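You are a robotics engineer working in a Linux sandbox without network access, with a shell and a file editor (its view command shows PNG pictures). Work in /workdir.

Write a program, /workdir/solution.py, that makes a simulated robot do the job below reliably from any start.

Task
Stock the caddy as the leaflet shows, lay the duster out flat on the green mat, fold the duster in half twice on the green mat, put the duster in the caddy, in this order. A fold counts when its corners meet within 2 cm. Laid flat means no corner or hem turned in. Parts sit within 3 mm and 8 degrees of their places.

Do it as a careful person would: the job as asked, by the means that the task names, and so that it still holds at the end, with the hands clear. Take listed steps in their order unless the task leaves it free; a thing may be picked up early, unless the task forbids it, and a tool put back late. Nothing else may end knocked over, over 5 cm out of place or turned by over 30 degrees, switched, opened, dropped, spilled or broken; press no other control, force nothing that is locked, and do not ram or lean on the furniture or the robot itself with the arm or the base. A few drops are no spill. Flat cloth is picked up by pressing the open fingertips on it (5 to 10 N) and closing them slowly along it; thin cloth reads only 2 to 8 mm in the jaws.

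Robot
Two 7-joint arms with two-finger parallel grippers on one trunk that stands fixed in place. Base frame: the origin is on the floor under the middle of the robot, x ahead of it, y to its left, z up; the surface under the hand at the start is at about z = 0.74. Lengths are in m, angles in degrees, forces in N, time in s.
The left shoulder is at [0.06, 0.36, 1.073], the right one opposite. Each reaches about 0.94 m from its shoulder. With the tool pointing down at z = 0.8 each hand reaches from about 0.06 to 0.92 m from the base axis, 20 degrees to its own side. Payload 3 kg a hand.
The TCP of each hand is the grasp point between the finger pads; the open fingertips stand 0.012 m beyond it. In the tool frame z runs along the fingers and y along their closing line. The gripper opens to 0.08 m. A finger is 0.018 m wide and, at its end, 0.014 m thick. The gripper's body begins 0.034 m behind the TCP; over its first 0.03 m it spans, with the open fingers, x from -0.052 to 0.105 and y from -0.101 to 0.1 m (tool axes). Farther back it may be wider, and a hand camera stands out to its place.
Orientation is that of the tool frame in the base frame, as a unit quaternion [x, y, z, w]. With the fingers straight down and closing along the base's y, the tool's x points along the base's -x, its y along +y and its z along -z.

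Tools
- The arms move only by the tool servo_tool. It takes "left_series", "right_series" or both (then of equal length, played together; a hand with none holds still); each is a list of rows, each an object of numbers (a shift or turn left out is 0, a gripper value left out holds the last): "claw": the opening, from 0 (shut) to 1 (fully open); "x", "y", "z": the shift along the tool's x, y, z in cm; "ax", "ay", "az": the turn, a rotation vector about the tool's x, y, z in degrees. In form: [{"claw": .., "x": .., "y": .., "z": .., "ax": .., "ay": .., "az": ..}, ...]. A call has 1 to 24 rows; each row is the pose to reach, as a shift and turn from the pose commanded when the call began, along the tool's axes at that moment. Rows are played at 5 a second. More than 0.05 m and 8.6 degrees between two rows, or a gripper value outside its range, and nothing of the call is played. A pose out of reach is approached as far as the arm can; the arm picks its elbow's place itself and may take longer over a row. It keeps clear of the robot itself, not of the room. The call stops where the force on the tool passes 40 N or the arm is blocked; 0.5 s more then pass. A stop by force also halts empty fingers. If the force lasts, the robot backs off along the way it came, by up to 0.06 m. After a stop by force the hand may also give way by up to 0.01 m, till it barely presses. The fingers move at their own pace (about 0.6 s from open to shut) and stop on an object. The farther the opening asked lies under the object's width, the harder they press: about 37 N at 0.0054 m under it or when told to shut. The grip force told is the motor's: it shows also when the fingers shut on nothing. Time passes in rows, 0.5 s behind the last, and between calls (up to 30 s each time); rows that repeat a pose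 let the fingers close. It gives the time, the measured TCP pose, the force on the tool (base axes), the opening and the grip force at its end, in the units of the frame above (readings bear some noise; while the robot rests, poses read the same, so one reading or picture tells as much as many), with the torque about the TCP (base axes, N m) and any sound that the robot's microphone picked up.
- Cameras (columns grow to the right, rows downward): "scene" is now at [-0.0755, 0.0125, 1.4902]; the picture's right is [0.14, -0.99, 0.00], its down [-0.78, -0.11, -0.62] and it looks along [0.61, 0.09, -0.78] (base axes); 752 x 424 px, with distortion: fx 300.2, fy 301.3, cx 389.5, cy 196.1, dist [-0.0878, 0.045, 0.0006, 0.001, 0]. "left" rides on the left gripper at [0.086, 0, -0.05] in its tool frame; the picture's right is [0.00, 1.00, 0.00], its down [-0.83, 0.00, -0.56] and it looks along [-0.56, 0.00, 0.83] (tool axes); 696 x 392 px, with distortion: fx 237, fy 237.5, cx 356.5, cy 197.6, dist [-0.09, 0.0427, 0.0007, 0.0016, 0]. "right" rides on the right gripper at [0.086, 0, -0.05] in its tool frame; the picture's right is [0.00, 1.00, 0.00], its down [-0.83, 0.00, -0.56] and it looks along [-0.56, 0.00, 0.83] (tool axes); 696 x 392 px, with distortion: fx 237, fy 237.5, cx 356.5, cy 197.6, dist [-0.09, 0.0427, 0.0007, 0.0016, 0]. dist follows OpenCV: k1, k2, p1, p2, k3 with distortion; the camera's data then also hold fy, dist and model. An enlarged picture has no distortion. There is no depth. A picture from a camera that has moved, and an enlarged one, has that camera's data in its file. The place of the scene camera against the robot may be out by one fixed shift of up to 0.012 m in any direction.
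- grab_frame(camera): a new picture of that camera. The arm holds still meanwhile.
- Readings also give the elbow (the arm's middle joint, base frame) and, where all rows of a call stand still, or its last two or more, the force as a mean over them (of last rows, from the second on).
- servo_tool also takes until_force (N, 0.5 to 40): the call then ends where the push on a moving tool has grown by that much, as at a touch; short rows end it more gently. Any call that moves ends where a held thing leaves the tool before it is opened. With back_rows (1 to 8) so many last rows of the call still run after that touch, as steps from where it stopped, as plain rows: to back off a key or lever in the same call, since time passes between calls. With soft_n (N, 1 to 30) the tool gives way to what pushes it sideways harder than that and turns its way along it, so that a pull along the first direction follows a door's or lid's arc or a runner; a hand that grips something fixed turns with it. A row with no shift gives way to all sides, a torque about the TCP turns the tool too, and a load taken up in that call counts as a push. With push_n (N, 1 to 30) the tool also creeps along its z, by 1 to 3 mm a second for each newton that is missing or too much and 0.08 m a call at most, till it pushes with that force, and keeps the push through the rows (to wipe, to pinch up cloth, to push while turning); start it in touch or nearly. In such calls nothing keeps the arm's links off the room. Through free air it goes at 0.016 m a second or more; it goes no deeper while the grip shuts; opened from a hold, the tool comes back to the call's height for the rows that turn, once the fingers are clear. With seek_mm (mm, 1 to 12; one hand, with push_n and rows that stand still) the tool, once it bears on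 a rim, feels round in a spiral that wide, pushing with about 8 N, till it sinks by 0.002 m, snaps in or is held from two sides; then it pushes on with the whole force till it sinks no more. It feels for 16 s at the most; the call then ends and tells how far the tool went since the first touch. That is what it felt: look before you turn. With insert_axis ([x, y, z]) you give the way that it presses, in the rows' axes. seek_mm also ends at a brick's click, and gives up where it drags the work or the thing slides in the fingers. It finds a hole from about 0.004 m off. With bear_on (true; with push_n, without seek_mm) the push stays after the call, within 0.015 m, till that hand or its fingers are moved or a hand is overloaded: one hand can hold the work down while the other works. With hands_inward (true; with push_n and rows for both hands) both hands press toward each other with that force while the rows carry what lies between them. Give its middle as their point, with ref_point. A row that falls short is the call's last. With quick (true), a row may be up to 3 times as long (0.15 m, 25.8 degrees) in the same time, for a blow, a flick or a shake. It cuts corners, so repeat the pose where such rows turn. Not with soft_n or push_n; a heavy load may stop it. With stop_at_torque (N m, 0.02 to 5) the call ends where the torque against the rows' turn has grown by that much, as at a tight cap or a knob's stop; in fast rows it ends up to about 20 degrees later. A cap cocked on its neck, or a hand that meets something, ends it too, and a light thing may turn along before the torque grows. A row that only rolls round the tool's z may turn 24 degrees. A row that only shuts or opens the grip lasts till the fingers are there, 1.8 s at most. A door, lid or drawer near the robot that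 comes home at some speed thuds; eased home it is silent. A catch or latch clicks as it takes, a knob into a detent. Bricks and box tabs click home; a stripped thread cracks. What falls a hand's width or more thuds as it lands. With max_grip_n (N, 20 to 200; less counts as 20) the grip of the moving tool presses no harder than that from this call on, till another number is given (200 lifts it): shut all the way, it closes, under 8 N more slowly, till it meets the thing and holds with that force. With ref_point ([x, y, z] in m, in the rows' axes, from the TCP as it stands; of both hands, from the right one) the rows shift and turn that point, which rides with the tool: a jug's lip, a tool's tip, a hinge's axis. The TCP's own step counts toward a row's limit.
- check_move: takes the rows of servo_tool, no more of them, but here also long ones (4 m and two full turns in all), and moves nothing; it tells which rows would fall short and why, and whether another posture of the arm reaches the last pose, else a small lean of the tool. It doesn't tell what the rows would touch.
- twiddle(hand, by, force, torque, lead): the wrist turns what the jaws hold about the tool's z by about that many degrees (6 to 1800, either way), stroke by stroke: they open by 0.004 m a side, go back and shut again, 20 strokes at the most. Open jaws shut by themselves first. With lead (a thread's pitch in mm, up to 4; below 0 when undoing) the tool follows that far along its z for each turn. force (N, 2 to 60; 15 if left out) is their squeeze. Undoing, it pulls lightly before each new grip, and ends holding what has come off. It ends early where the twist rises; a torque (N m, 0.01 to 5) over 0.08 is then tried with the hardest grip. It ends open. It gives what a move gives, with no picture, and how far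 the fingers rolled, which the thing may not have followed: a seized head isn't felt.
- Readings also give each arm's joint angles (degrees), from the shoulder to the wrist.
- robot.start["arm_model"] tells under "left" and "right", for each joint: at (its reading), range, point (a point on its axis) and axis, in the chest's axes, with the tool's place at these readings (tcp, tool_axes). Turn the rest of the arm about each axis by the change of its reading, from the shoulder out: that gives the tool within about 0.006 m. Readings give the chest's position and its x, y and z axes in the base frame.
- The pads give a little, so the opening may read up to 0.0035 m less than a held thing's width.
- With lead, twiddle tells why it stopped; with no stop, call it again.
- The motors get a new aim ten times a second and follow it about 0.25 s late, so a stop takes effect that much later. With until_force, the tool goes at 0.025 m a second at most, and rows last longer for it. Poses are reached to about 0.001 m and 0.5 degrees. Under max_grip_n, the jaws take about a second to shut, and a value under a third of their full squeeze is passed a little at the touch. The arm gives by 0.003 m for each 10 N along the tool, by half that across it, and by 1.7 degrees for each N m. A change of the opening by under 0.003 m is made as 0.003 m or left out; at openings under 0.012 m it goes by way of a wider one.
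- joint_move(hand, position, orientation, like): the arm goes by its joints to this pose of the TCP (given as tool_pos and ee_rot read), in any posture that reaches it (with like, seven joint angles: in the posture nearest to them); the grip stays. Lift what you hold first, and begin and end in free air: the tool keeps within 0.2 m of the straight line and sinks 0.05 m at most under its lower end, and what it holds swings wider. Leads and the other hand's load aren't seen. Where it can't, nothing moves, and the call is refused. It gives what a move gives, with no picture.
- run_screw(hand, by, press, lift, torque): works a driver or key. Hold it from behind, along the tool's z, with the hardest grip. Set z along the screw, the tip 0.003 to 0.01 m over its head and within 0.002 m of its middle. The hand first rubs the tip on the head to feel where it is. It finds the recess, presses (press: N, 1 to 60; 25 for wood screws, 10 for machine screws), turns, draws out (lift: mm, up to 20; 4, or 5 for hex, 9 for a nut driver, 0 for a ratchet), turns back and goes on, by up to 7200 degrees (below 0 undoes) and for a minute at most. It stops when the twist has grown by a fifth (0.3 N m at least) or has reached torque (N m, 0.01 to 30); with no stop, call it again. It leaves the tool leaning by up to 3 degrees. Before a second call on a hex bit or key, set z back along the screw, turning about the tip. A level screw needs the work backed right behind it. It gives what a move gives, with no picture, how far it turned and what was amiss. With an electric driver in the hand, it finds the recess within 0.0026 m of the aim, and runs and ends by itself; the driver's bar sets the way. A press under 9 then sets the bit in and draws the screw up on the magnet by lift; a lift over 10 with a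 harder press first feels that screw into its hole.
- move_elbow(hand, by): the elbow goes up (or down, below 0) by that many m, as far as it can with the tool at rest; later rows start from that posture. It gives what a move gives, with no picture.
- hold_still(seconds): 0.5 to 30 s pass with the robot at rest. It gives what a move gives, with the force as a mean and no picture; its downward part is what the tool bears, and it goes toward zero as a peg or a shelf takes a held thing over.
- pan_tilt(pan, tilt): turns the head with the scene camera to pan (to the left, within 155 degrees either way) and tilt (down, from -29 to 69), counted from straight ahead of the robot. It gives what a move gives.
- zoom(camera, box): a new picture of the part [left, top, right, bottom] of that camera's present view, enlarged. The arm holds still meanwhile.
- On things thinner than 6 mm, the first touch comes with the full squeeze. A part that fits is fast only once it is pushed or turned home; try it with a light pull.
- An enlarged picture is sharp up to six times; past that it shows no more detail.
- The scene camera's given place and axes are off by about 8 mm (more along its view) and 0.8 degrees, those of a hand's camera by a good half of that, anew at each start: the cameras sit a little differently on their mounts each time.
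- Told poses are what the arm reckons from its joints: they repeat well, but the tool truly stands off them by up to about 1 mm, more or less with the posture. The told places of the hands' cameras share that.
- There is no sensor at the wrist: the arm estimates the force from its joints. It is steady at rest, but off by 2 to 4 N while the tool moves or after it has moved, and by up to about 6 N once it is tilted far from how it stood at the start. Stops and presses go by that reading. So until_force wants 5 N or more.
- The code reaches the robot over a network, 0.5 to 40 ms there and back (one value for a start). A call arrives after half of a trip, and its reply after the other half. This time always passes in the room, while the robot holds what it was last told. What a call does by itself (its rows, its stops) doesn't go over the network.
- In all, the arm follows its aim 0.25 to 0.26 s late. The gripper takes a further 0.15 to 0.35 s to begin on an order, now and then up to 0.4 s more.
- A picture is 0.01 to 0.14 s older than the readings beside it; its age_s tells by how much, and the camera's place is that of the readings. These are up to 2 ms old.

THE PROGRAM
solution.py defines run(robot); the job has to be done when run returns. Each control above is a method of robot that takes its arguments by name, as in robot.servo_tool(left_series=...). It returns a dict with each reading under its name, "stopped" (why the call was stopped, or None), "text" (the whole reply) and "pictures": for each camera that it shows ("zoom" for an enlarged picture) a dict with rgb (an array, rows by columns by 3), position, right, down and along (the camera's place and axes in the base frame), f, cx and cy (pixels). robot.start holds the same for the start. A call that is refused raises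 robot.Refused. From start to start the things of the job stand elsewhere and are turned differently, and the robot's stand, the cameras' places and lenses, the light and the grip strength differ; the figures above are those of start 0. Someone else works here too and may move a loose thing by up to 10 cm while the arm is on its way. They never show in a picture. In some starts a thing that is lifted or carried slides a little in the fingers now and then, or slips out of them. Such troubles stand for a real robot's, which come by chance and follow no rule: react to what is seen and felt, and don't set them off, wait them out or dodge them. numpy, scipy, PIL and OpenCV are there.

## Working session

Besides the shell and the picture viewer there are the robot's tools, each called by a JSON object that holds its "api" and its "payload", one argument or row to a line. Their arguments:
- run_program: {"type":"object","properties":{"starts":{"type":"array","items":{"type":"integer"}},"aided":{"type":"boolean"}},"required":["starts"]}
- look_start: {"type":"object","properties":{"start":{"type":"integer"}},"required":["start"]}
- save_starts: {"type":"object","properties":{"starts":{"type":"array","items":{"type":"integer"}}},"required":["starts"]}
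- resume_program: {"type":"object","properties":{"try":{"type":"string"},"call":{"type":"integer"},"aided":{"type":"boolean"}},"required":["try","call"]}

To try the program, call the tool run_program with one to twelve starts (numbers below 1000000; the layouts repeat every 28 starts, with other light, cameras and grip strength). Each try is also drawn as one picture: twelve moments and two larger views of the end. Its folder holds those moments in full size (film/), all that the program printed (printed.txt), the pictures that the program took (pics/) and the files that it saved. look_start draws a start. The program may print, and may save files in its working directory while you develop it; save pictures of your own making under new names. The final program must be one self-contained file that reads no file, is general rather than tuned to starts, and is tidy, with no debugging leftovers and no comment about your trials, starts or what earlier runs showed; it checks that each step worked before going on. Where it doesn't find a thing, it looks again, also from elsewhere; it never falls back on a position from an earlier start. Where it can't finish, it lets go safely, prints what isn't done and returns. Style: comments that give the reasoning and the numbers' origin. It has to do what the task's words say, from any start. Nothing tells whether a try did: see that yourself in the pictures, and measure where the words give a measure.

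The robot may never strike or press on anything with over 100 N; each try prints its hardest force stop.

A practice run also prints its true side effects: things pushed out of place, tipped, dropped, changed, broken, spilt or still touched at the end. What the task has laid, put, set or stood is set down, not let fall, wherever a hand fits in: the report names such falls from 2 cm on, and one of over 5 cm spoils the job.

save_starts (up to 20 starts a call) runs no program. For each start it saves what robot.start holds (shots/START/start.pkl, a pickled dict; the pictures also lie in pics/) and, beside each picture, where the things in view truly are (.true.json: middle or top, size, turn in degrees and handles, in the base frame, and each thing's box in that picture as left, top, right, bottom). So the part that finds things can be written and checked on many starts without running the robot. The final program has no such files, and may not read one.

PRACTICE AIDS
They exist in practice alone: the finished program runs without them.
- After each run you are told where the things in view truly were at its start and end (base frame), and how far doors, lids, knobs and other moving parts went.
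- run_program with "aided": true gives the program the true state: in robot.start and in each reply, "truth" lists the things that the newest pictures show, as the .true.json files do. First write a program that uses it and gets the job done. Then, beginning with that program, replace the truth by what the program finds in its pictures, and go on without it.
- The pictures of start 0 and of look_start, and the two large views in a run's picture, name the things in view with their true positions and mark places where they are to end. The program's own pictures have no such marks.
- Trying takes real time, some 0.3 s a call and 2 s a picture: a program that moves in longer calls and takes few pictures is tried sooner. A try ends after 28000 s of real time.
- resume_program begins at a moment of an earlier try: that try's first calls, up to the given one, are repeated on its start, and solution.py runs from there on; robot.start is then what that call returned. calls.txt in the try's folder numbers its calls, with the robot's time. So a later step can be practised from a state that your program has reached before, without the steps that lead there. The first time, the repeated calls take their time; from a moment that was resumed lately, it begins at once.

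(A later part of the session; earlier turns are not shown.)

```bash
cd /workdir; cat src/55_stock.py
```

```text
# ------------------------------------------------------------------------ stocking the caddy

class Stocking:
    """Puts the parts in their holes one after the other, and keeps track of where they all are."""

    FIELD = np.array([0.04, 0.37]), np.array([0.24, 0.19])   # middle and half size of the caddy's part of the table
    SURE = 0.3                                               # the least score of find_part that is believed
    SLIDE = 0.025                                            # how far a part can slide down the pads and still be held
    HOME = 0.019                                             # a part that is this deep in its hole drops the rest of the way
    CARRY = 0.1                                              # m/s: slow enough for a part that slips to land on its foot

    def __init__(self, rig, hand):
        self.rig, self.hand = rig, hand
        self.caddy, self.places, self.seated, self.views = None, {}, [], []

    def run(self):
        self.survey()
        for _ in range(30):
            if not self.empty():
                return
            part = self.empty()[0]
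            if part.name not in self.places:
                self.search(part)
            placed = self.approach(self.places[part.name])
            if placed is None:
                done = self.forget(part)
            elif not placed.upright():
                done = self.stand_up(placed)
            elif placed.sunk > 0.01 and length(placed.foot[:2] - self.caddy.hole(part)[:2]) < 0.004:
                done = self.check_seat(part)
            else:
                done = self.take(placed) and self.insert(part) and self.check_seat(part)
            if not done:
                self.survey()
        raise Unfinished("the %s won't go into its hole" % self.empty()[0].name)

    # What is where.

    def empty(self):
        return [part for part in PARTS if part not in self.seated]

    def note(self, placed):
        self.places[placed.part.name] = placed
        self.rig.solids.update(placed.solids())

    def forget(self, part):
        self.places.pop(part.name, None)
        for i in range(len(part.sections)):
            self.rig.solids.pop((part.name, i), None)

    def others(self, part):
        return [placed for placed in self.places.values() if placed.part != part]

    def set_caddy(self, caddy):
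        self.caddy = caddy
        self.rig.solids.update(caddy.solids())
        for part in self.seated:
            self.note(Placed(part, at(caddy.hole(part), FELT), spin(caddy.turn), RIM - FELT))

    def look_over(self, middle, half):
        """Wide and enlarged views of a field from three sides, since parts hide each other."""
        wide, enlarged = [], []
        corners = [at(middle + half * [x, y], z) for x in (-1, 1) for y in (-1, 1) for z in (0, 0.09)]
        for side in (-90, 180, 90):
            wide.append(look_from(self.rig, [self.hand], at(middle, 0.02), 0.42, side + np.arange(-30, 31, 15), (0, 10), FULL_OPENING))
            enlarged.append(self.rig.zoom(wide[-1], corners))
        return wide, enlarged

    def best_place(self, part, views, middle, half):
        """Upright if it is plainly seen so; else upright or fallen, whichever fits better."""
        placed = find_part(part, views, self.caddy, middle, half, self.others(part))
        if placed.score < 0.6:
            fallen = find_part(part, views, self.caddy, middle, half, self.others(part), fallen=True)
            placed = fallen if fallen.score > 1.15 * placed.score else placed
        return placed if placed.score > self.SURE else None

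    def survey(self):
        rig = self.rig
        wide, self.views = self.look_over(self.FIELD[0], self.FIELD[1] - 0.03)
        rig.solids["leaflet"] = leaflet_in(wide) or rig.solids["leaflet"]
        self.set_caddy(locate_caddy(rig, self.hand, wide, self.empty()))
        # A part that has been stood on the mat is out of these views, and keeps its place.
        sought = [part for part in self.empty() if part.name not in self.places or self.places[part.name].foot[1] > MAT_HALF[1]]
        for part in sought:
            self.forget(part)
        for part in sought:
            placed = self.best_place(part, self.views, *self.FIELD)
            if placed:
                self.note(placed)
        rig.solids.pop("unseen", None)

    def follow_caddy(self):
        """Look whether the caddy, with no empty hole left to measure it by, has been moved."""
        view = look_from(self.rig, [self.hand], at(self.caddy.middle, 0), 0.42, opening=FULL_OPENING)
        caddy = caddy_in([view])
        if caddy and (length(caddy.middle - self.caddy.middle) > 0.008 or abs(caddy.turn - self.caddy.turn) > 4):
            self.set_caddy(caddy)

    def search(self, part):
        """Look for a part that the survey has missed: again, and then wherever it may have rolled."""
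        for middle in ([-0.08, 0.4], [0.16, 0.38], [0, 0.02], [0, 0.62], [0.28, 0.05]):
            middle, half = np.array(middle), np.array([0.2, 0.18])
            self.views = self.look_over(middle, half - 0.03)[1]
            placed = self.best_place(part, self.views, middle, half)
            if placed:
                return self.note(placed)
        raise Unfinished("the %s can't be found" % part.name)

    # Taking a part.

    @staticmethod
    def gape(part, room=0.007):
        return 2 * (girth(part) + room)

    def plan(self, placed):
        """The tool's axes for taking an upright part and for putting it in, with a posture for each."""
        rig, part, best = self.rig, placed.part, None
        own = [(part.name, i) for i in range(len(part.sections))]
        grip, seat = placed.point(part.grip), at(self.caddy.hole(part), FELT + part.grip)
        takes = heading(placed.axes[:, 0]) + np.arange(0, 360, 90 if part.square else 15)
        # The camera goes on the side of the empty holes, from where it sees into the hole.
        puts = self.caddy.turn + np.arange(-180, 1, 90 if part.square else 15)
        for lean in (0, -10, 10, -18, 18):
            take, q_take = rig.weigh(self.hand, [[(grip + rise * UP, downward(side, lean)) for rise in (0.07, 0.015, 0)] for side in takes],
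                                     self.gape(part), own + list(self.caddy.solids()))
            put, q_put = rig.weigh(self.hand, [[(seat + rise * UP, downward(side, lean)) for rise in (0.05, 0.015, 0)] for side in puts],
                                   self.gape(part, 0.004), own + list(self.caddy.solids()))
            cost = take[:, None] + put + 0.2 * np.abs(q_take[:, None, 0, 6] - q_put[:, 0, 6]) + 0.04 * abs(lean)
            cost += 20 * ((take[:, None] > 10) + (put > 10))
            i, j = np.unravel_index(np.argmin(cost), cost.shape)
            if best is None or cost[i, j] < best[0]:
                best = cost[i, j], (downward(takes[i], lean), q_take[i, 0]), (downward(puts[j], lean), q_put[j, 0])
        return best[1:]

    def approach(self, placed):
        """Measure the part from just above it. It may have been moved meanwhile, and so may its
        neighbours; then the hand goes on to where it is now. None if it isn't to be seen there."""
        rig, part = self.rig, placed.part
        for _ in range(4):
            if placed.upright():
                (R, posture), _ = self.grips = self.plan(placed)
                rig.travel(self.hand, (placed.point(stature(part)) - 0.05 * R[:, 2], R), posture, opening=self.gape(part))
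                view = rig.look(self.hand)
            else:
                view = look_from(rig, [self.hand], placed.point(stature(part) / 2), 0.2, opening=FULL_OPENING)
            seen = self.best_place(part, [rig.zoom(view, placed.hull(0.02))], placed.point(stature(part) / 2)[:2], np.full(2, 0.03))
            if seen is None or seen.score < 0.45 or seen.upright() != placed.upright():
                wider = self.best_place(part, [view], placed.foot[:2], np.full(2, 0.12))
                seen = wider if seen is None or (wider and wider.score > seen.score) else seen
            if seen is None:
                return None
            self.note(seen)
            settled = length(seen.foot - placed.foot) < 0.008 and seen.upright() == placed.upright()
            for neighbour in self.empty()[1:]:
                near = find_part(neighbour, [view], self.caddy, seen.foot[:2], np.full(2, 0.07), self.others(neighbour))
                known = self.places.get(neighbour.name)
                if near.score > 0.55 and (known is None or length(near.foot - known.foot) > 0.012):
                    self.note(near)
                    settled = False
            placed = seen
            if settled:
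                return placed
        return None

    def holds(self, part):
        """The pads give by up to 3.5 mm, and the thinnest place that is gripped is a cap."""
        return self.rig.opening(self.hand) > 2 * part.sections[-1][2] - 0.0045

    def grasp(self, placed, pose, width):
        """Close the fingers on the part at this pose, lift it clear of the caddy and keep hold of it."""
        rig, hand, part = self.rig, self.hand, placed.part
        above = at(pose[0], max(pose[0][2] + 0.03, placed.hull()[:, 2].max() + TIP + 0.012))
        if rig.glide({hand: [(above, pose[1])]}, 0.15, width + 0.014) or rig.glide({hand: [pose]}, 0.025, ease=1, until_force=12):
            return self.let_go(part)
        rig.set_opening([hand], 0, 6)
        if not self.holds(part) or rig.opening(hand) > width + 0.003:
            return self.let_go(part)
        self.forget(part)
        p, R = rig.pose(hand)
        # The fingers centre the part between them.
        self.held = Placed(part, placed.foot + R[:, 1] * (R[:, 1] @ (p - placed.foot)), placed.axes).moved((p, R), (np.zeros(3), np.eye(3)))
        rig.loads[hand] = np.r_[self.held.hull(), self.held.hull() - self.SLIDE * R[2]]
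        rig.glide({hand: [(p + (max(placed.sunk, 0) + 0.03) * UP, R)]}, self.CARRY)
        return self.holds(part) or self.let_go(part)

    def take(self, placed):
        R = self.grips[0][0]
        if placed.part.square:
            R = spin(wrap(heading(placed.axes[:, 0]) - heading(R[:, 0]), 90)) @ R
        return self.grasp(placed, (placed.point(placed.part.grip), R), 2 * girth(placed.part))

    def let_go(self, part, room=0.004):
        """Open a little, so as not to touch the neighbours, and rise. Always False."""
        rig, hand = self.rig, self.hand
        rig.set_opening([hand], min(max(self.gape(part, room), rig.opening(hand) + 0.005), FULL_OPENING), 5)
        rig.loads[hand] = np.zeros((0, 3))
        p, R = rig.pose(hand)
        rig.glide({hand: [(at(p, max(p[2] + 0.02, 0.14)), R)]}, 0.15)
        return False

    # Putting it in.

    def in_hand(self):
        return self.held.moved((np.zeros(3), np.eye(3)), self.rig.pose(self.hand))

    def tool_for(self, foot):
        """The tool's pose at which the held part stands upright with its foot there."""
        held, (p, R) = self.in_hand(), self.rig.pose(self.hand)
        turn = Rotation.align_vectors([UP], [held.axes[:, 2]])[0].as_matrix()
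        if held.part.square:
            turn = spin(wrap(self.caddy.turn - heading(turn @ held.axes[:, 0]), 90)) @ turn
        return foot + turn @ (p - held.foot), turn @ R

    def measure(self, part, doubt):
        """Find the held part and its hole in one picture, so that the camera's errors cancel."""
        rig, hand = self.rig, self.hand
        expected, hole = self.in_hand(), self.caddy.hole(part)
        wide = rig.look(hand)
        view = rig.zoom(wide, np.r_[expected.hull(0.01), hole + 0.04 * level_grid([0, 0], 1, 0, 1).reshape(-1, 3)])
        opening, view.opening = view.opening, FULL_OPENING   # the part hides the fingers, not they the part
        held = find_in_hand(expected, view, rig.pose(hand)[1], doubt)
        self.held = held.moved(rig.pose(hand), (np.zeros(3), np.eye(3)))
        view.opening = opening
        caddy = refine_caddy(self.caddy, view, self.empty(), lambda points: held.covers(view, points))
        if caddy:
            self.set_caddy(caddy)
        return caddy is not None

    def insert(self, part):
        rig, hand = self.rig, self.hand
        for _ in range(3):
            R, posture = self.grips[1]
            rig.travel(hand, (self.caddy.hole(part) + (self.SLIDE + 0.005) * UP - R @ self.held.foot, R), posture, speed=self.CARRY)
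            if not self.holds(part):
                return self.let_go(part)
            if self.measure(part, 0.002):
                break
            # The caddy isn't where it stood: find it again, and plan anew for that place.
            self.set_caddy(locate_caddy(rig, hand, [], self.empty()))
            self.grips = self.grips[0], self.replan(part)
        # Errors lie mostly along the camera's line of sight, so later tries are staggered that way.
        for nudge in (0, 0, 0.002, -0.002):
            rig.glide({hand: [self.tool_for(self.caddy.hole(part) + 0.007 * UP)]}, 0.05)
            if not self.holds(part):
                return self.let_go(part)
            self.measure(part, 0.001)
            foot = self.caddy.hole(part) + nudge * at(unit(rig.pose(hand)[1][:2, 0]), 0)
            rig.glide({hand: [self.tool_for(foot + 0.003 * UP)]}, 0.05, ease=1, rest=1)
            rig.glide({hand: [self.tool_for(at(foot, FELT - 0.003))]}, 0.012, ease=1, until_force=6)
            if self.holds(part) and self.depth() < self.HOME:
                down = rig.pose(hand)[1].T @ -UP
                if self.depth() < 0.005:
                    # It stands on the rim, which tells how high its foot is in the hand.
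                    self.held.foot -= 0.7 * self.depth() * down
                rig.call("servo_tool", **{hand + "_series": [{}] * 2}, push_n=8, seek_mm=3, insert_axis=down.tolist())
            if not self.holds(part) or self.depth() >= self.HOME:
                done = self.holds(part)
                self.let_go(part)
                return done
            p, R = rig.pose(hand)
            rig.glide({hand: [(p + (self.depth() + 0.004) * UP, R)]}, 0.05)
        self.put_down(part)
        return False

    def depth(self):
        return RIM - self.in_hand().foot[2]

    def replan(self, part):
        """The tool's axes and posture for putting the held part into its hole, at the lean it has."""
        lean = math.degrees(math.asin(self.held.axes[0, 2]))
        turns = [downward(side, lean) for side in self.caddy.turn + np.arange(-180, 1, 90 if part.square else 15)]
        seat = at(self.caddy.hole(part), FELT + part.grip)
        cost, q = self.rig.weigh(self.hand, [[(seat + rise * UP, R) for rise in (0.05, 0)] for R in turns], self.gape(part, 0.004),
                                 list(self.caddy.solids()))
        return turns[np.argmin(cost)], q[np.argmin(cost), 0]

    def check_seat(self, part):
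        """See that the part stands in its hole, all the way down."""
        rig = self.rig
        expected = Placed(part, at(self.caddy.hole(part), FELT), spin(self.caddy.turn), RIM - FELT)
        view = rig.zoom(rig.look(self.hand), expected.hull(0.01))
        fitted = fit_part(expected, [view], np.diag([0.002, 0.002, 0.002, 0, 0, 0])[:3])
        if fitted.score < 0.5 or length(fitted.foot - expected.foot) > 0.005:
            return False
        self.seated.append(part)
        self.set_caddy(self.caddy)
        return True

    # A part that has fallen over or is held badly is stood on the mat, and taken anew from there.

    def put_down(self, part):
        rig, hand = self.rig, self.hand
        foot = np.array([-0.05, 0.08, MAT_TOP])
        p, R = self.tool_for(foot)
        rig.travel(hand, (p + 0.03 * UP, R), speed=self.CARRY)
        self.set_on_foot(part, foot)

    def set_on_foot(self, part, foot):
        """Lower the held part till it touches, open, and draw the fingers back along themselves."""
        rig, hand = self.rig, self.hand
        if not self.holds(part):
            return self.let_go(part)
        rig.glide({hand: [self.tool_for(foot + 0.012 * UP)]}, 0.05)
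        rig.glide({hand: [self.tool_for(foot - 0.008 * UP)]}, 0.012, ease=1, until_force=5)
        self.note(Placed(part, at(self.in_hand().foot, foot[2]), spin(heading(rig.pose(hand)[1][:, 1]))))
        rig.set_opening([hand], self.gape(part, 0.015), 5)
        rig.loads[hand] = np.zeros((0, 3))
        p, R = rig.pose(hand)
        back = p - 0.05 * R[:, 2]
        rig.glide({hand: [(back, R), (at(back, 0.18), R), (at(back, 0.2), downward(heading(R[:, 1]) + 90))]}, 0.15)
        return True

    def pick_up(self, placed):
        """Take a fallen part from above. If there is room, the fingers close across it and point a
        little towards its foot, with the camera at its top end: then it can be stood up. If not, as
        by a wall, any grip across it or from end to end will do."""
        rig, part, options = self.rig, placed.part, []
        side, lowest = heading(placed.axes[:, 2]), self.caddy.floor(placed.point(stature(part) / 2)) + 0.0165
        for share, lean, off in itertools.product((0.8, 0.65, 0.95, 0.45, 0.25), (-15, -22, -8, 5, 18, 30), (0, 180)):
            direct = share > 0.6 and lean < 0 and not off
            options.append((placed.point(share * part.sections[0][1]), downward(side + off, lean), 2 * girth(part), 4 * (not direct)))
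        if stature(part) < FULL_OPENING - 0.005:
            for aside, lean, off in itertools.product((0, -0.005, 0.005), (0, -15, 15, -28, 28), (-90, 90)):
                options.append((placed.point(stature(part) / 2) + at(aside * way(side + 90), 0), downward(side + off, lean), stature(part), 5))
        ignore = [(part.name, i) for i in range(len(part.sections))] + ["left bench"]
        paths = [[(at(p, max(p[2], lowest)) + rise * UP, R) for rise in (0.06, 0.02, 0)] for p, R, _, _ in options]
        costs, postures = np.zeros(len(options)), np.zeros((len(options), 3, 7))
        for width in {option[2] for option in options}:
            mine = [i for i, option in enumerate(options) if option[2] == width]
            costs[mine], postures[mine] = rig.weigh(self.hand, [paths[i] for i in mine], min(width + 0.014, FULL_OPENING), ignore)
        best = np.argmin(costs + [option[3] for option in options] + 20 * (costs > 9) + 0.01 * np.arange(len(costs)))
        rig.travel(self.hand, paths[best][0], postures[best, 0], opening=options[best][2] + 0.014)
        return self.grasp(placed, paths[best][-1], options[best][2])

    def stand_up(self, placed):
        """Tip the hand up by a quarter turn, till it points nearly level and the part is upright. A part
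        that can't be gripped for that is laid on the mat first, where there is room all round."""
        rig, hand, part, arm = self.rig, self.hand, placed.part, self.rig.arms[self.hand]
        if not self.pick_up(placed):
            return False
        # In the tool's frame, where the part's top has to be for that.
        tipped = self.held.axes[0, 2] > 0.9 and self.held.axes[2, 2] < -0.1 and rig.opening(hand) < self.gape(part)
        p, R = rig.pose(hand)
        spots = list(itertools.product((-0.09, 0, 0.09), (0.08, -0.02), range(0, 360, 20)))
        paths = []
        for x, y, turn in spots:
            turns = [spin(turn) @ R @ spin(tip, [0, 1, 0]) for tip in ((0, 30, 60, 90) if tipped else (0,))]
            lowest = (self.held.hull() @ turns[-1].T)[:, 2].min()
            paths.append([(np.array([x, y, 0.13]), S) for S in turns] + [(np.array([x, y, MAT_TOP - lowest]), turns[-1])])
        cost, q = rig.weigh(hand, paths, self.gape(part, 0.015))
        cost += 300 * np.maximum(0, 0.015 - (arm.balls(q[:, -1])[:, 8:, 2] - arm.RADII[8:]).min(1))
        best = np.argmin(cost + rig.effort(hand, q[:, 0]))
        path = paths[best]
        rig.travel(hand, path[0], q[best, 0], speed=self.CARRY)
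        if not self.holds(part):
            return self.let_go(part)
        rig.glide({hand: path[:-1] + [(path[-1][0] + 0.012 * UP, path[-1][1])]}, self.CARRY)
        if tipped:
            return self.set_on_foot(part, at(self.in_hand().foot, MAT_TOP))
        rig.glide({hand: [(path[-1][0] - 0.004 * UP, path[-1][1])]}, 0.012, ease=1, until_force=5)
        self.note(self.in_hand())
        self.let_go(part)
        return True
```

```bash
cd /workdir; cat src/50_parts.py; cat dev/w2.py; cat mk.sh
```

```text
# ------------------------------------------------------------------------- seeing the parts

class Placed:
    """A part somewhere: the middle of its foot, its axes (the third runs from foot to top), and
    how deep it stands in a hole."""

    def __init__(self, part, foot, axes=np.eye(3), sunk=0.0):
        self.part, self.foot, self.axes, self.sunk = part, np.array(foot, float), axes, sunk
        self.score = 0.0

    def point(self, height):
        return self.foot + height * self.axes[:, 2]

    def moved(self, old, new):
        """The part once the tool that holds it has gone from the old pose to the new."""
        turn = new[1] @ old[1].T
        return Placed(self.part, new[0] + turn @ (self.foot - old[0]), turn @ self.axes)

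    def upright(self):
        return self.axes[2, 2] > 0.9

    def solids(self):
        """Body and cap, each drawn out over the shoulder between them."""
        ends = [0] + [low for low, *_ in self.part.sections[1:]] + [stature(self.part)]
        return {(self.part.name, i): Solid(self.point((low + high) / 2), [half, half, (high - low) / 2], self.axes, not self.part.square)
                for i, (low, high, (_, _, half, _)) in enumerate(zip(ends, ends[1:], self.part.sections))}

    def hull(self, margin=0.0):
        """Rings of points round the part."""
        return self.foot + np.array([at(way(angle) * (girth(self.part) + margin), z) for angle in range(0, 360, 45)
                                     for z in np.linspace(-margin, stature(self.part) + margin, 5)]) @ self.axes.T

    def covers(self, view, points, margin=0.003):
        """Which of the points show within the part's outline in this view."""
        outline = cv2.convexHull(view.pixels(self.hull(margin))[0].astype(np.float32))
        return np.array([cv2.pointPolygonTest(outline, tuple(uv), False) >= 0 for uv in view.pixels(points)[0]])


def outline(part, eye, square):
    """The part's outline from `eye`, in its own frame: points, the ways out, and the colours inside."""
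    normals = np.array([at(way(angle), 0) for angle in range(0, 360, 3)])
    points, outward, colours = [], [], []
    for low, high, half, colour in part.sections:
        ring = normals * half
        if square:
            # A superellipse is close to this square with its rounded edges.
            ring = ring / (np.abs(normals) ** 9).sum(1, keepdims=True) ** (1 / 9)
        tangents = np.roll(ring, -1, 0) - np.roll(ring, 1, 0)
        facing = (np.cross(tangents, UP) * (eye - ring))[:, :2].sum(1) > 0
        edges = [(ring[i] + z * UP, UP, normals[i]) for i in np.flatnonzero(facing != np.roll(facing, 1))
                 for z in np.linspace(low + 0.003, high - 0.003, max(3, round((high - low) / 0.005)))]
        for z, end in [(low, -1)] + [(high, 1)] * (high == stature(part)):
            # An end that faces the eye shows its far rim against the background, else its near rim.
            rim = np.flatnonzero(facing != ((eye[2] - z) * end > 0))
            bevel = (0.0008 if square else 0.0003) * (z == 0 or end > 0)
            edges += [(ring[i] + z * UP - bevel * (normals[i] + end * UP), tangents[i], normals[i] + end * UP)
                      for i in rim if i % 4 == 0]
        for point, tangent, out in edges:
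            across = unit(np.cross(tangent, point - eye))
            points.append(point)
            outward.append(across * np.sign(across @ out))
            colours.append(colour)
    return np.array(points), np.array(outward), colours


def difference(a, b):
    """How much two sets of shades differ. A change of hue counts double."""
    light = (b - a).mean(-1)
    return np.hypot(light, 2 * np.linalg.norm(b - a - light[..., None], axis=-1))


def contrast(a, b):
    """From 0 to 1; a half for shades that differ by a quarter."""
    return 1 - 0.25 / (difference(a, b) + 0.25)


def part_scores(part, view, feet, axis):
    """How well the part would fit the view with its foot at each of these places; NaN if unseen.

    Its colours have to show on its front and on its upper end, and have to end at its outline."""
    axis = np.broadcast_to(axis, feet.shape)
    toward = view.position - feet
    toward = toward - (toward * axis).sum(-1, keepdims=True) * axis
    toward /= np.linalg.norm(toward, axis=1, keepdims=True) + 1e-9
    axes = np.stack([toward, np.cross(axis, toward), axis], 1)
    upright = axis[0, 2] > 0.9
    points, outward, colours = outline(part, np.array([0.17, 0, 0.3] if upright else [0.3, 0, 0.03]), False)
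    terms, seen = [], []

    def sample(local, image):
        values, shown = view.colours(feet[:, None] + np.asarray(local) @ axes, image)
        seen.append(shown.all(1))
        return values

    for low, high, half, colour in part.sections:
        # Near the foot and towards their sides, the glossy parts take on the grey of the table.
        front = [at(half * way(angle), z) for angle in (-35, 0, 35) for z in np.linspace(max(low, 0.015), high, 6)[1:-1]]
        mine = np.flatnonzero([c == colour for c in colours])[::2]
        inside, outside = (sample(points[mine] + step * outward[mine], view.shades) for step in (-0.0025, 0.003))
        terms += [sample(front, view.likeness(colour)).mean(1), contrast(inside, outside).mean(1) / 0.75,
                  1 - 0.8 * sample(points[mine] + 0.003 * outward[mine], view.likeness(colour)).mean(1) * (colour != WHITE)]
    if upright:
        # The upper end may catch the light or lie in the hand's shadow.
        top = [at(0.6 * half * way(angle), high) for angle in range(0, 360, 60)]
        terms.append(0.1 + 0.9 * np.max([sample(top, view.likeness(shade)) for shade in part.top], 0).mean(1))
    return np.where(np.all(seen, 0), np.prod(terms, 0) ** (2 / len(terms)), np.nan)


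def agreed(scores):
    """One score from those of several views. A part may be half hidden in one, so the best counts
    double; a place that only one view shows counts less, since a picture of the part may be there."""
    count = np.isfinite(scores).sum(0)
    scores = np.nan_to_num(scores)
    return (scores.sum(0) + 0.5 * scores.max(0)) / (np.maximum(count, min(1.5, len(scores))) + 0.5)


def edges_of(placed, view):
    """The part's outline in this view: points from its foot and the ways out, in the table's axes."""
    points, outward, _ = outline(placed.part, (view.position - placed.foot) @ placed.axes, placed.part.square)
    points, outward = points @ placed.axes.T, outward @ placed.axes.T
    shown = view.pixels(placed.foot + points)[1] & (points @ placed.axes[:, 2] >= placed.sunk - 0.001)
    return points[shown], outward[shown]


def shifted(placed, move):
    """The part after a shift and a turn (a rotation vector) about its foot."""
    return Placed(placed.part, placed.foot + move[:3], Rotation.from_rotvec(move[3:]).as_matrix() @ placed.axes, placed.sunk)


def fit_part(placed, views, freedoms, reaches=(0.003, 0.002, 0.0015, 0.001, 0.001)):
    """Draw the part's outline onto the nearest edges in the views.

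    Each freedom is a move of the size that is to be expected. The score tells the share of the
    outline that has found an edge."""
    freedoms, gone = np.array(freedoms, float), np.zeros(len(freedoms))
    for reach in reaches:
        slopes, offsets, weights = [], [], []
        for view in views:
            points, outward = edges_of(placed, view)
            steps = np.linspace(-reach, reach, 41)
            blur = max(reach / 5, 1.2 * length(placed.foot - view.position) / view.focal[0])
            inside, outside = (view.colours(placed.foot + points[:, None] + outward[:, None] * (steps + side)[:, None], view.shades)[0]
                               for side in (-blur, blur))
            strength = difference(inside, outside)
            best = np.argmax(strength * (1 - 0.5 * (steps / reach) ** 2), 1)
            slopes.append(np.c_[outward, np.cross(points, outward)] @ freedoms.T)
            offsets.append(steps[best])
            weights.append(np.clip(strength[np.arange(len(best)), best] / 0.15 - 0.3, 0, 1))
        slopes, offsets, weights = map(np.concatenate, (slopes, offsets, weights))
        if len(offsets) < 20:
            return shifted(placed, np.zeros(6))
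        x = least_squares(lambda x: np.r_[0.5 * weights * soften((slopes @ x - offsets) / (reach / 4)), gone + x], 0 * gone).x
        placed, gone = shifted(placed, x @ freedoms), gone + x
    placed.score = np.mean(weights * (np.abs(slopes @ x - offsets) < 0.0005))
    return placed


def settle(placed, views):
    """The exact place of a part at rest, and for the square one its turn."""
    if placed.upright():
        freedoms = np.diag([0.005, 0.005, 0.0005, 0, 0, 0.3])[[0, 1, 2, 5] if placed.part.square else [0, 1, 2]]
        starts = [Placed(placed.part, placed.foot, spin(turn), placed.sunk) for turn in range(0, 90, 18 if placed.part.square else 90)]
        return max((fit_part(start, views, freedoms) for start in starts), key=lambda fitted: fitted.score)
    # A fallen part may rest with one end on something.
    across = np.cross(UP, placed.axes[:, 2])
    freedoms = np.r_[np.diag([0.005, 0.005, 0.002, 0, 0, 0.15])[[0, 1, 2, 5]], [np.r_[0, 0, 0, 0.06 * across]]]
    return right_way_round(fit_part(placed, views, freedoms, (0.005, 0.004, 0.003, 0.002, 0.0015, 0.001, 0.001)), views[0])


def right_way_round(placed, view):
    """The fallen part as it is or end for end, whichever has its mark on the darker spot."""
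    part = placed.part
    if part.mark is None:
        return placed
    turned = Placed(part, placed.point(stature(part)), spin(180, placed.axes[:, 0]) @ placed.axes)
    turned.score = placed.score
    window = level_grid([0, 0], [0.002, 0.005], 0, 0.0005)[..., [2, 0, 1]] + [0, 0, part.mark]
    darkest = [view.colours(each.foot + window @ each.axes.T + girth(part) * UP)[0].sum(-1).min() for each in (placed, turned)]
    return (placed, turned)[np.argmin(darkest)]


def lying(direction):
    """The axes of a part that lies with its top towards this heading."""
    return spin(direction) @ spin(90, [0, 1, 0])


def find_part(part, views, caddy, centre, half, others, fallen=False):
    """The best place for the part, upright or fallen, within `half` of the centre and off the others.

    The likeliest places by colour are each fitted to the edges. The score is the product of both
    measures: over 0.35 for the part itself, and under 0.25 for other things."""
    spots = level_grid(centre, half, 0, 0.003).reshape(-1, 3)
    spots[:, 2] = caddy.floor(spots)

    def showing(points, colours):
        likely = np.max([np.prod(view.colours(points, view.likeness(colour)), 0) for view in views for colour in colours], 0)
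        return likely >= min(0.3, likely.max())

    if fallen:
        # Look for the section that stands out more from the table.
        low, high, _, colour = max(part.sections, key=lambda section: difference(np.log(section[3]), 0))
        spots = spots + girth(part) * UP
        spots = spots[showing(spots + girth(part) * 0.7 * UP, [colour])]
        spots = spots[::1 + len(spots) // 2500]
        turns = np.array([lying(direction) for direction in range(0, 360, 12)])
        feet = (spots[:, None] - turns[:, :, 2] * (low + high) / 2).reshape(-1, 3)
        axes = np.tile(turns, (len(spots), 1, 1))
    else:
        holes = np.array([at(caddy.hole(host), FELT) for host in PARTS if girth(host) >= girth(part)])
        feet = np.r_[spots, holes[(np.abs(holes[:, :2] - centre[:2]) <= half).all(1)]]
        feet = feet[showing(feet + stature(part) * UP, part.top)]
        axes = np.tile(np.eye(3), (len(feet), 1, 1))
    scores = agreed(np.array([part_scores(part, view, feet, axes[:, :, 2]) for view in views]))
    for solid in (solid for placed in others for solid in placed.solids().values()):
        scores *= solid.distance(feet + axes[:, :, 2] * stature(part) / 2) > girth(part) / 2
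    # The duster's folds can pass for brass or for the yellow bottle, but no part lies amid its orange.
    around = (feet + axes[:, :, 2] * stature(part) / 2)[:, None] + 0.025 * np.array([at(way(angle), 0) for angle in range(0, 360, 45)])
    scores *= np.mean([orange(view, around, caddy)[0] for view in views], (0, 2)) < 0.3
    found = []
    while len(found) < 4 and (not found or scores.max() > 0.2):
        i = np.argmax(scores)
        placed = settle(Placed(part, feet[i], axes[i], 0 if fallen else caddy.floor(feet[i]) - feet[i, 2]), views)
        placed.score *= scores[i]
        found.append(placed)
        scores[np.linalg.norm(feet - feet[i], axis=1) < 0.015] = 0
    return max(found, key=lambda placed: placed.score)


def find_in_hand(expected, view, R, doubt):
    """Where the part is between the fingers, if known to about `doubt`. The pads keep it in their
    plane and all but upright, but it may have slid down between them as far as they reach."""
    pivot = expected.point(expected.part.grip)
    swing, rock = (np.r_[np.cross(axis, expected.foot - pivot), axis] for axis in (R[:, 1], R[:, 0]))
    down, forward = np.r_[-expected.axes[:, 2], 0, 0, 0], np.r_[np.cross(R[:, 1], expected.axes[:, 2]), 0, 0, 0]
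    small = [np.r_[doubt * R[:, 1], 0, 0, 0], doubt * forward, 0.005 * rock, 0.006 * swing]
    best = fit_part(expected, [view], small + [0.0003 * down], np.array([3, 2, 1.5, 1, 1]) * min(doubt / 2, 0.001))
    to_beat = best.score + 0.08
    if to_beat < 0.95:
        for slide in np.arange(0.003, 0.03, 0.003):
            fitted = fit_part(shifted(expected, slide * down), [view], small + [0.002 * down])
            if fitted.score > to_beat:
                best, to_beat = fitted, fitted.score
    return best

# experiments: several hoists of the folded duster on the mat, then into the tray
DEV.update(trials=[], drop=[], cloth=True)
def put_away(self):
    for which, hold, tilt in DEV["trials"]:
        if self.rig.last["t"] > DEV["cap"] + 450 or self.shape.area > 0.31 * SIDE ** 2: break
        TUNE["tilt3"] = tilt; now = heading(sum(self.creases) if which == 2 else self.creases[which]); ok = False
        for facing in sorted((90, 135, 45, 180, 0) if which != 2 else (135, 90, 45, 180), key=lambda f: abs(wrap(f - now))):
            log("RESULT TRIAL", which, hold, tilt, "turn %d" % wrap(facing - now))
            if self.hoist(which, hold, np.array([0.0, 0.0]), facing): break
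        self.misses = 0
    which, hold, TUNE["tilt3"] = DEV["final"]; c = self.stocking.caddy; log("RESULT TRAY", DEV["final"])
    for facing in ((90,) if which != 2 else (135, 45)):
        if self.hoist(which, hold, c.place(c.TRAY_MIDDLE - [0.012, -0.01], 0)[:2], c.turn + facing): break
    self.finish("after3"); return True
Duster.put_away = put_away
_drun = Duster.run
def drun(self):
    if DEV["cloth"]: _drun(self)
Duster.run = drun
for name in ("iron", "unroll"): noted(name)
# induced slips: the named parts are let fall on their way to the hole
import random
_ins = Stocking.insert
def ins(self, part):
    rig, hand = self.rig, self.hand
    if part.name.split()[-1] in DEV["drop"] or part.name.split()[0] in DEV["drop"]:
        DEV["drop"] = [n for n in DEV["drop"] if n not in part.name.split()[:1] + part.name.split()[-1:]]
        R, posture = self.grips[1]; goal = (self.caddy.hole(part) + (self.SLIDE + 0.005) * UP - R @ self.held.foot, R)
        path = rig.route(hand, goal, posture, rig.opening(hand))[0]; k = random.randint(2, 10); p, S = path[k]
        log("        route top %.3f" % max(p[2] for p, _ in path))
        rig.glide({hand: path[:k] + [(p, spin(random.choice((-25, 25)), S[:, 1]) @ S)]}, 0.1); rig.set_opening([hand], 0.06); rig.set_opening([hand], 0)
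        log("DROPPED", part.name, (rig.pose(hand)[0] * 1000).round())
    return _ins(self, part)
Stocking.insert = ins
traced("pick_up")
_c4 = Rig.call
def c4(self, name, **k):
    r = _c4(self, name, **k)
    if "seek_mm" in k: log("        SEEK", " ".join(l for l in r.get("text", "").split("\n") if not l.startswith(("left_", "right_", "t:", "chest", "head", "left joints", "right joints", "stops so")))[:300], r["stopped"])
    return r
Rig.call = c4
#!/bin/bash
# usage: mk.sh [dev files...]  -> solution.py
cd /workdir; cat src/*.py "$@" > solution.py; mkdir -p /tmp/chk; cd /tmp/chk
python3 - <<'PY'
import runpy, builtins, ast, symtable
g = runpy.run_path('/workdir/solution.py'); src = open('/workdir/solution.py').read()
def walk(t):
    for s in t.get_symbols():
        if s.is_global() and s.is_referenced() and s.get_name() not in g and not hasattr(builtins, s.get_name()): print('UNDEFINED', t.get_name(), s.get_name())
    for c in t.get_children(): walk(c)
walk(symtable.symtable(src, 'solution.py', 'exec')); print('built', src.count('\n'), 'lines; run' if 'run' in g else 'lines; NO run')
PY
```

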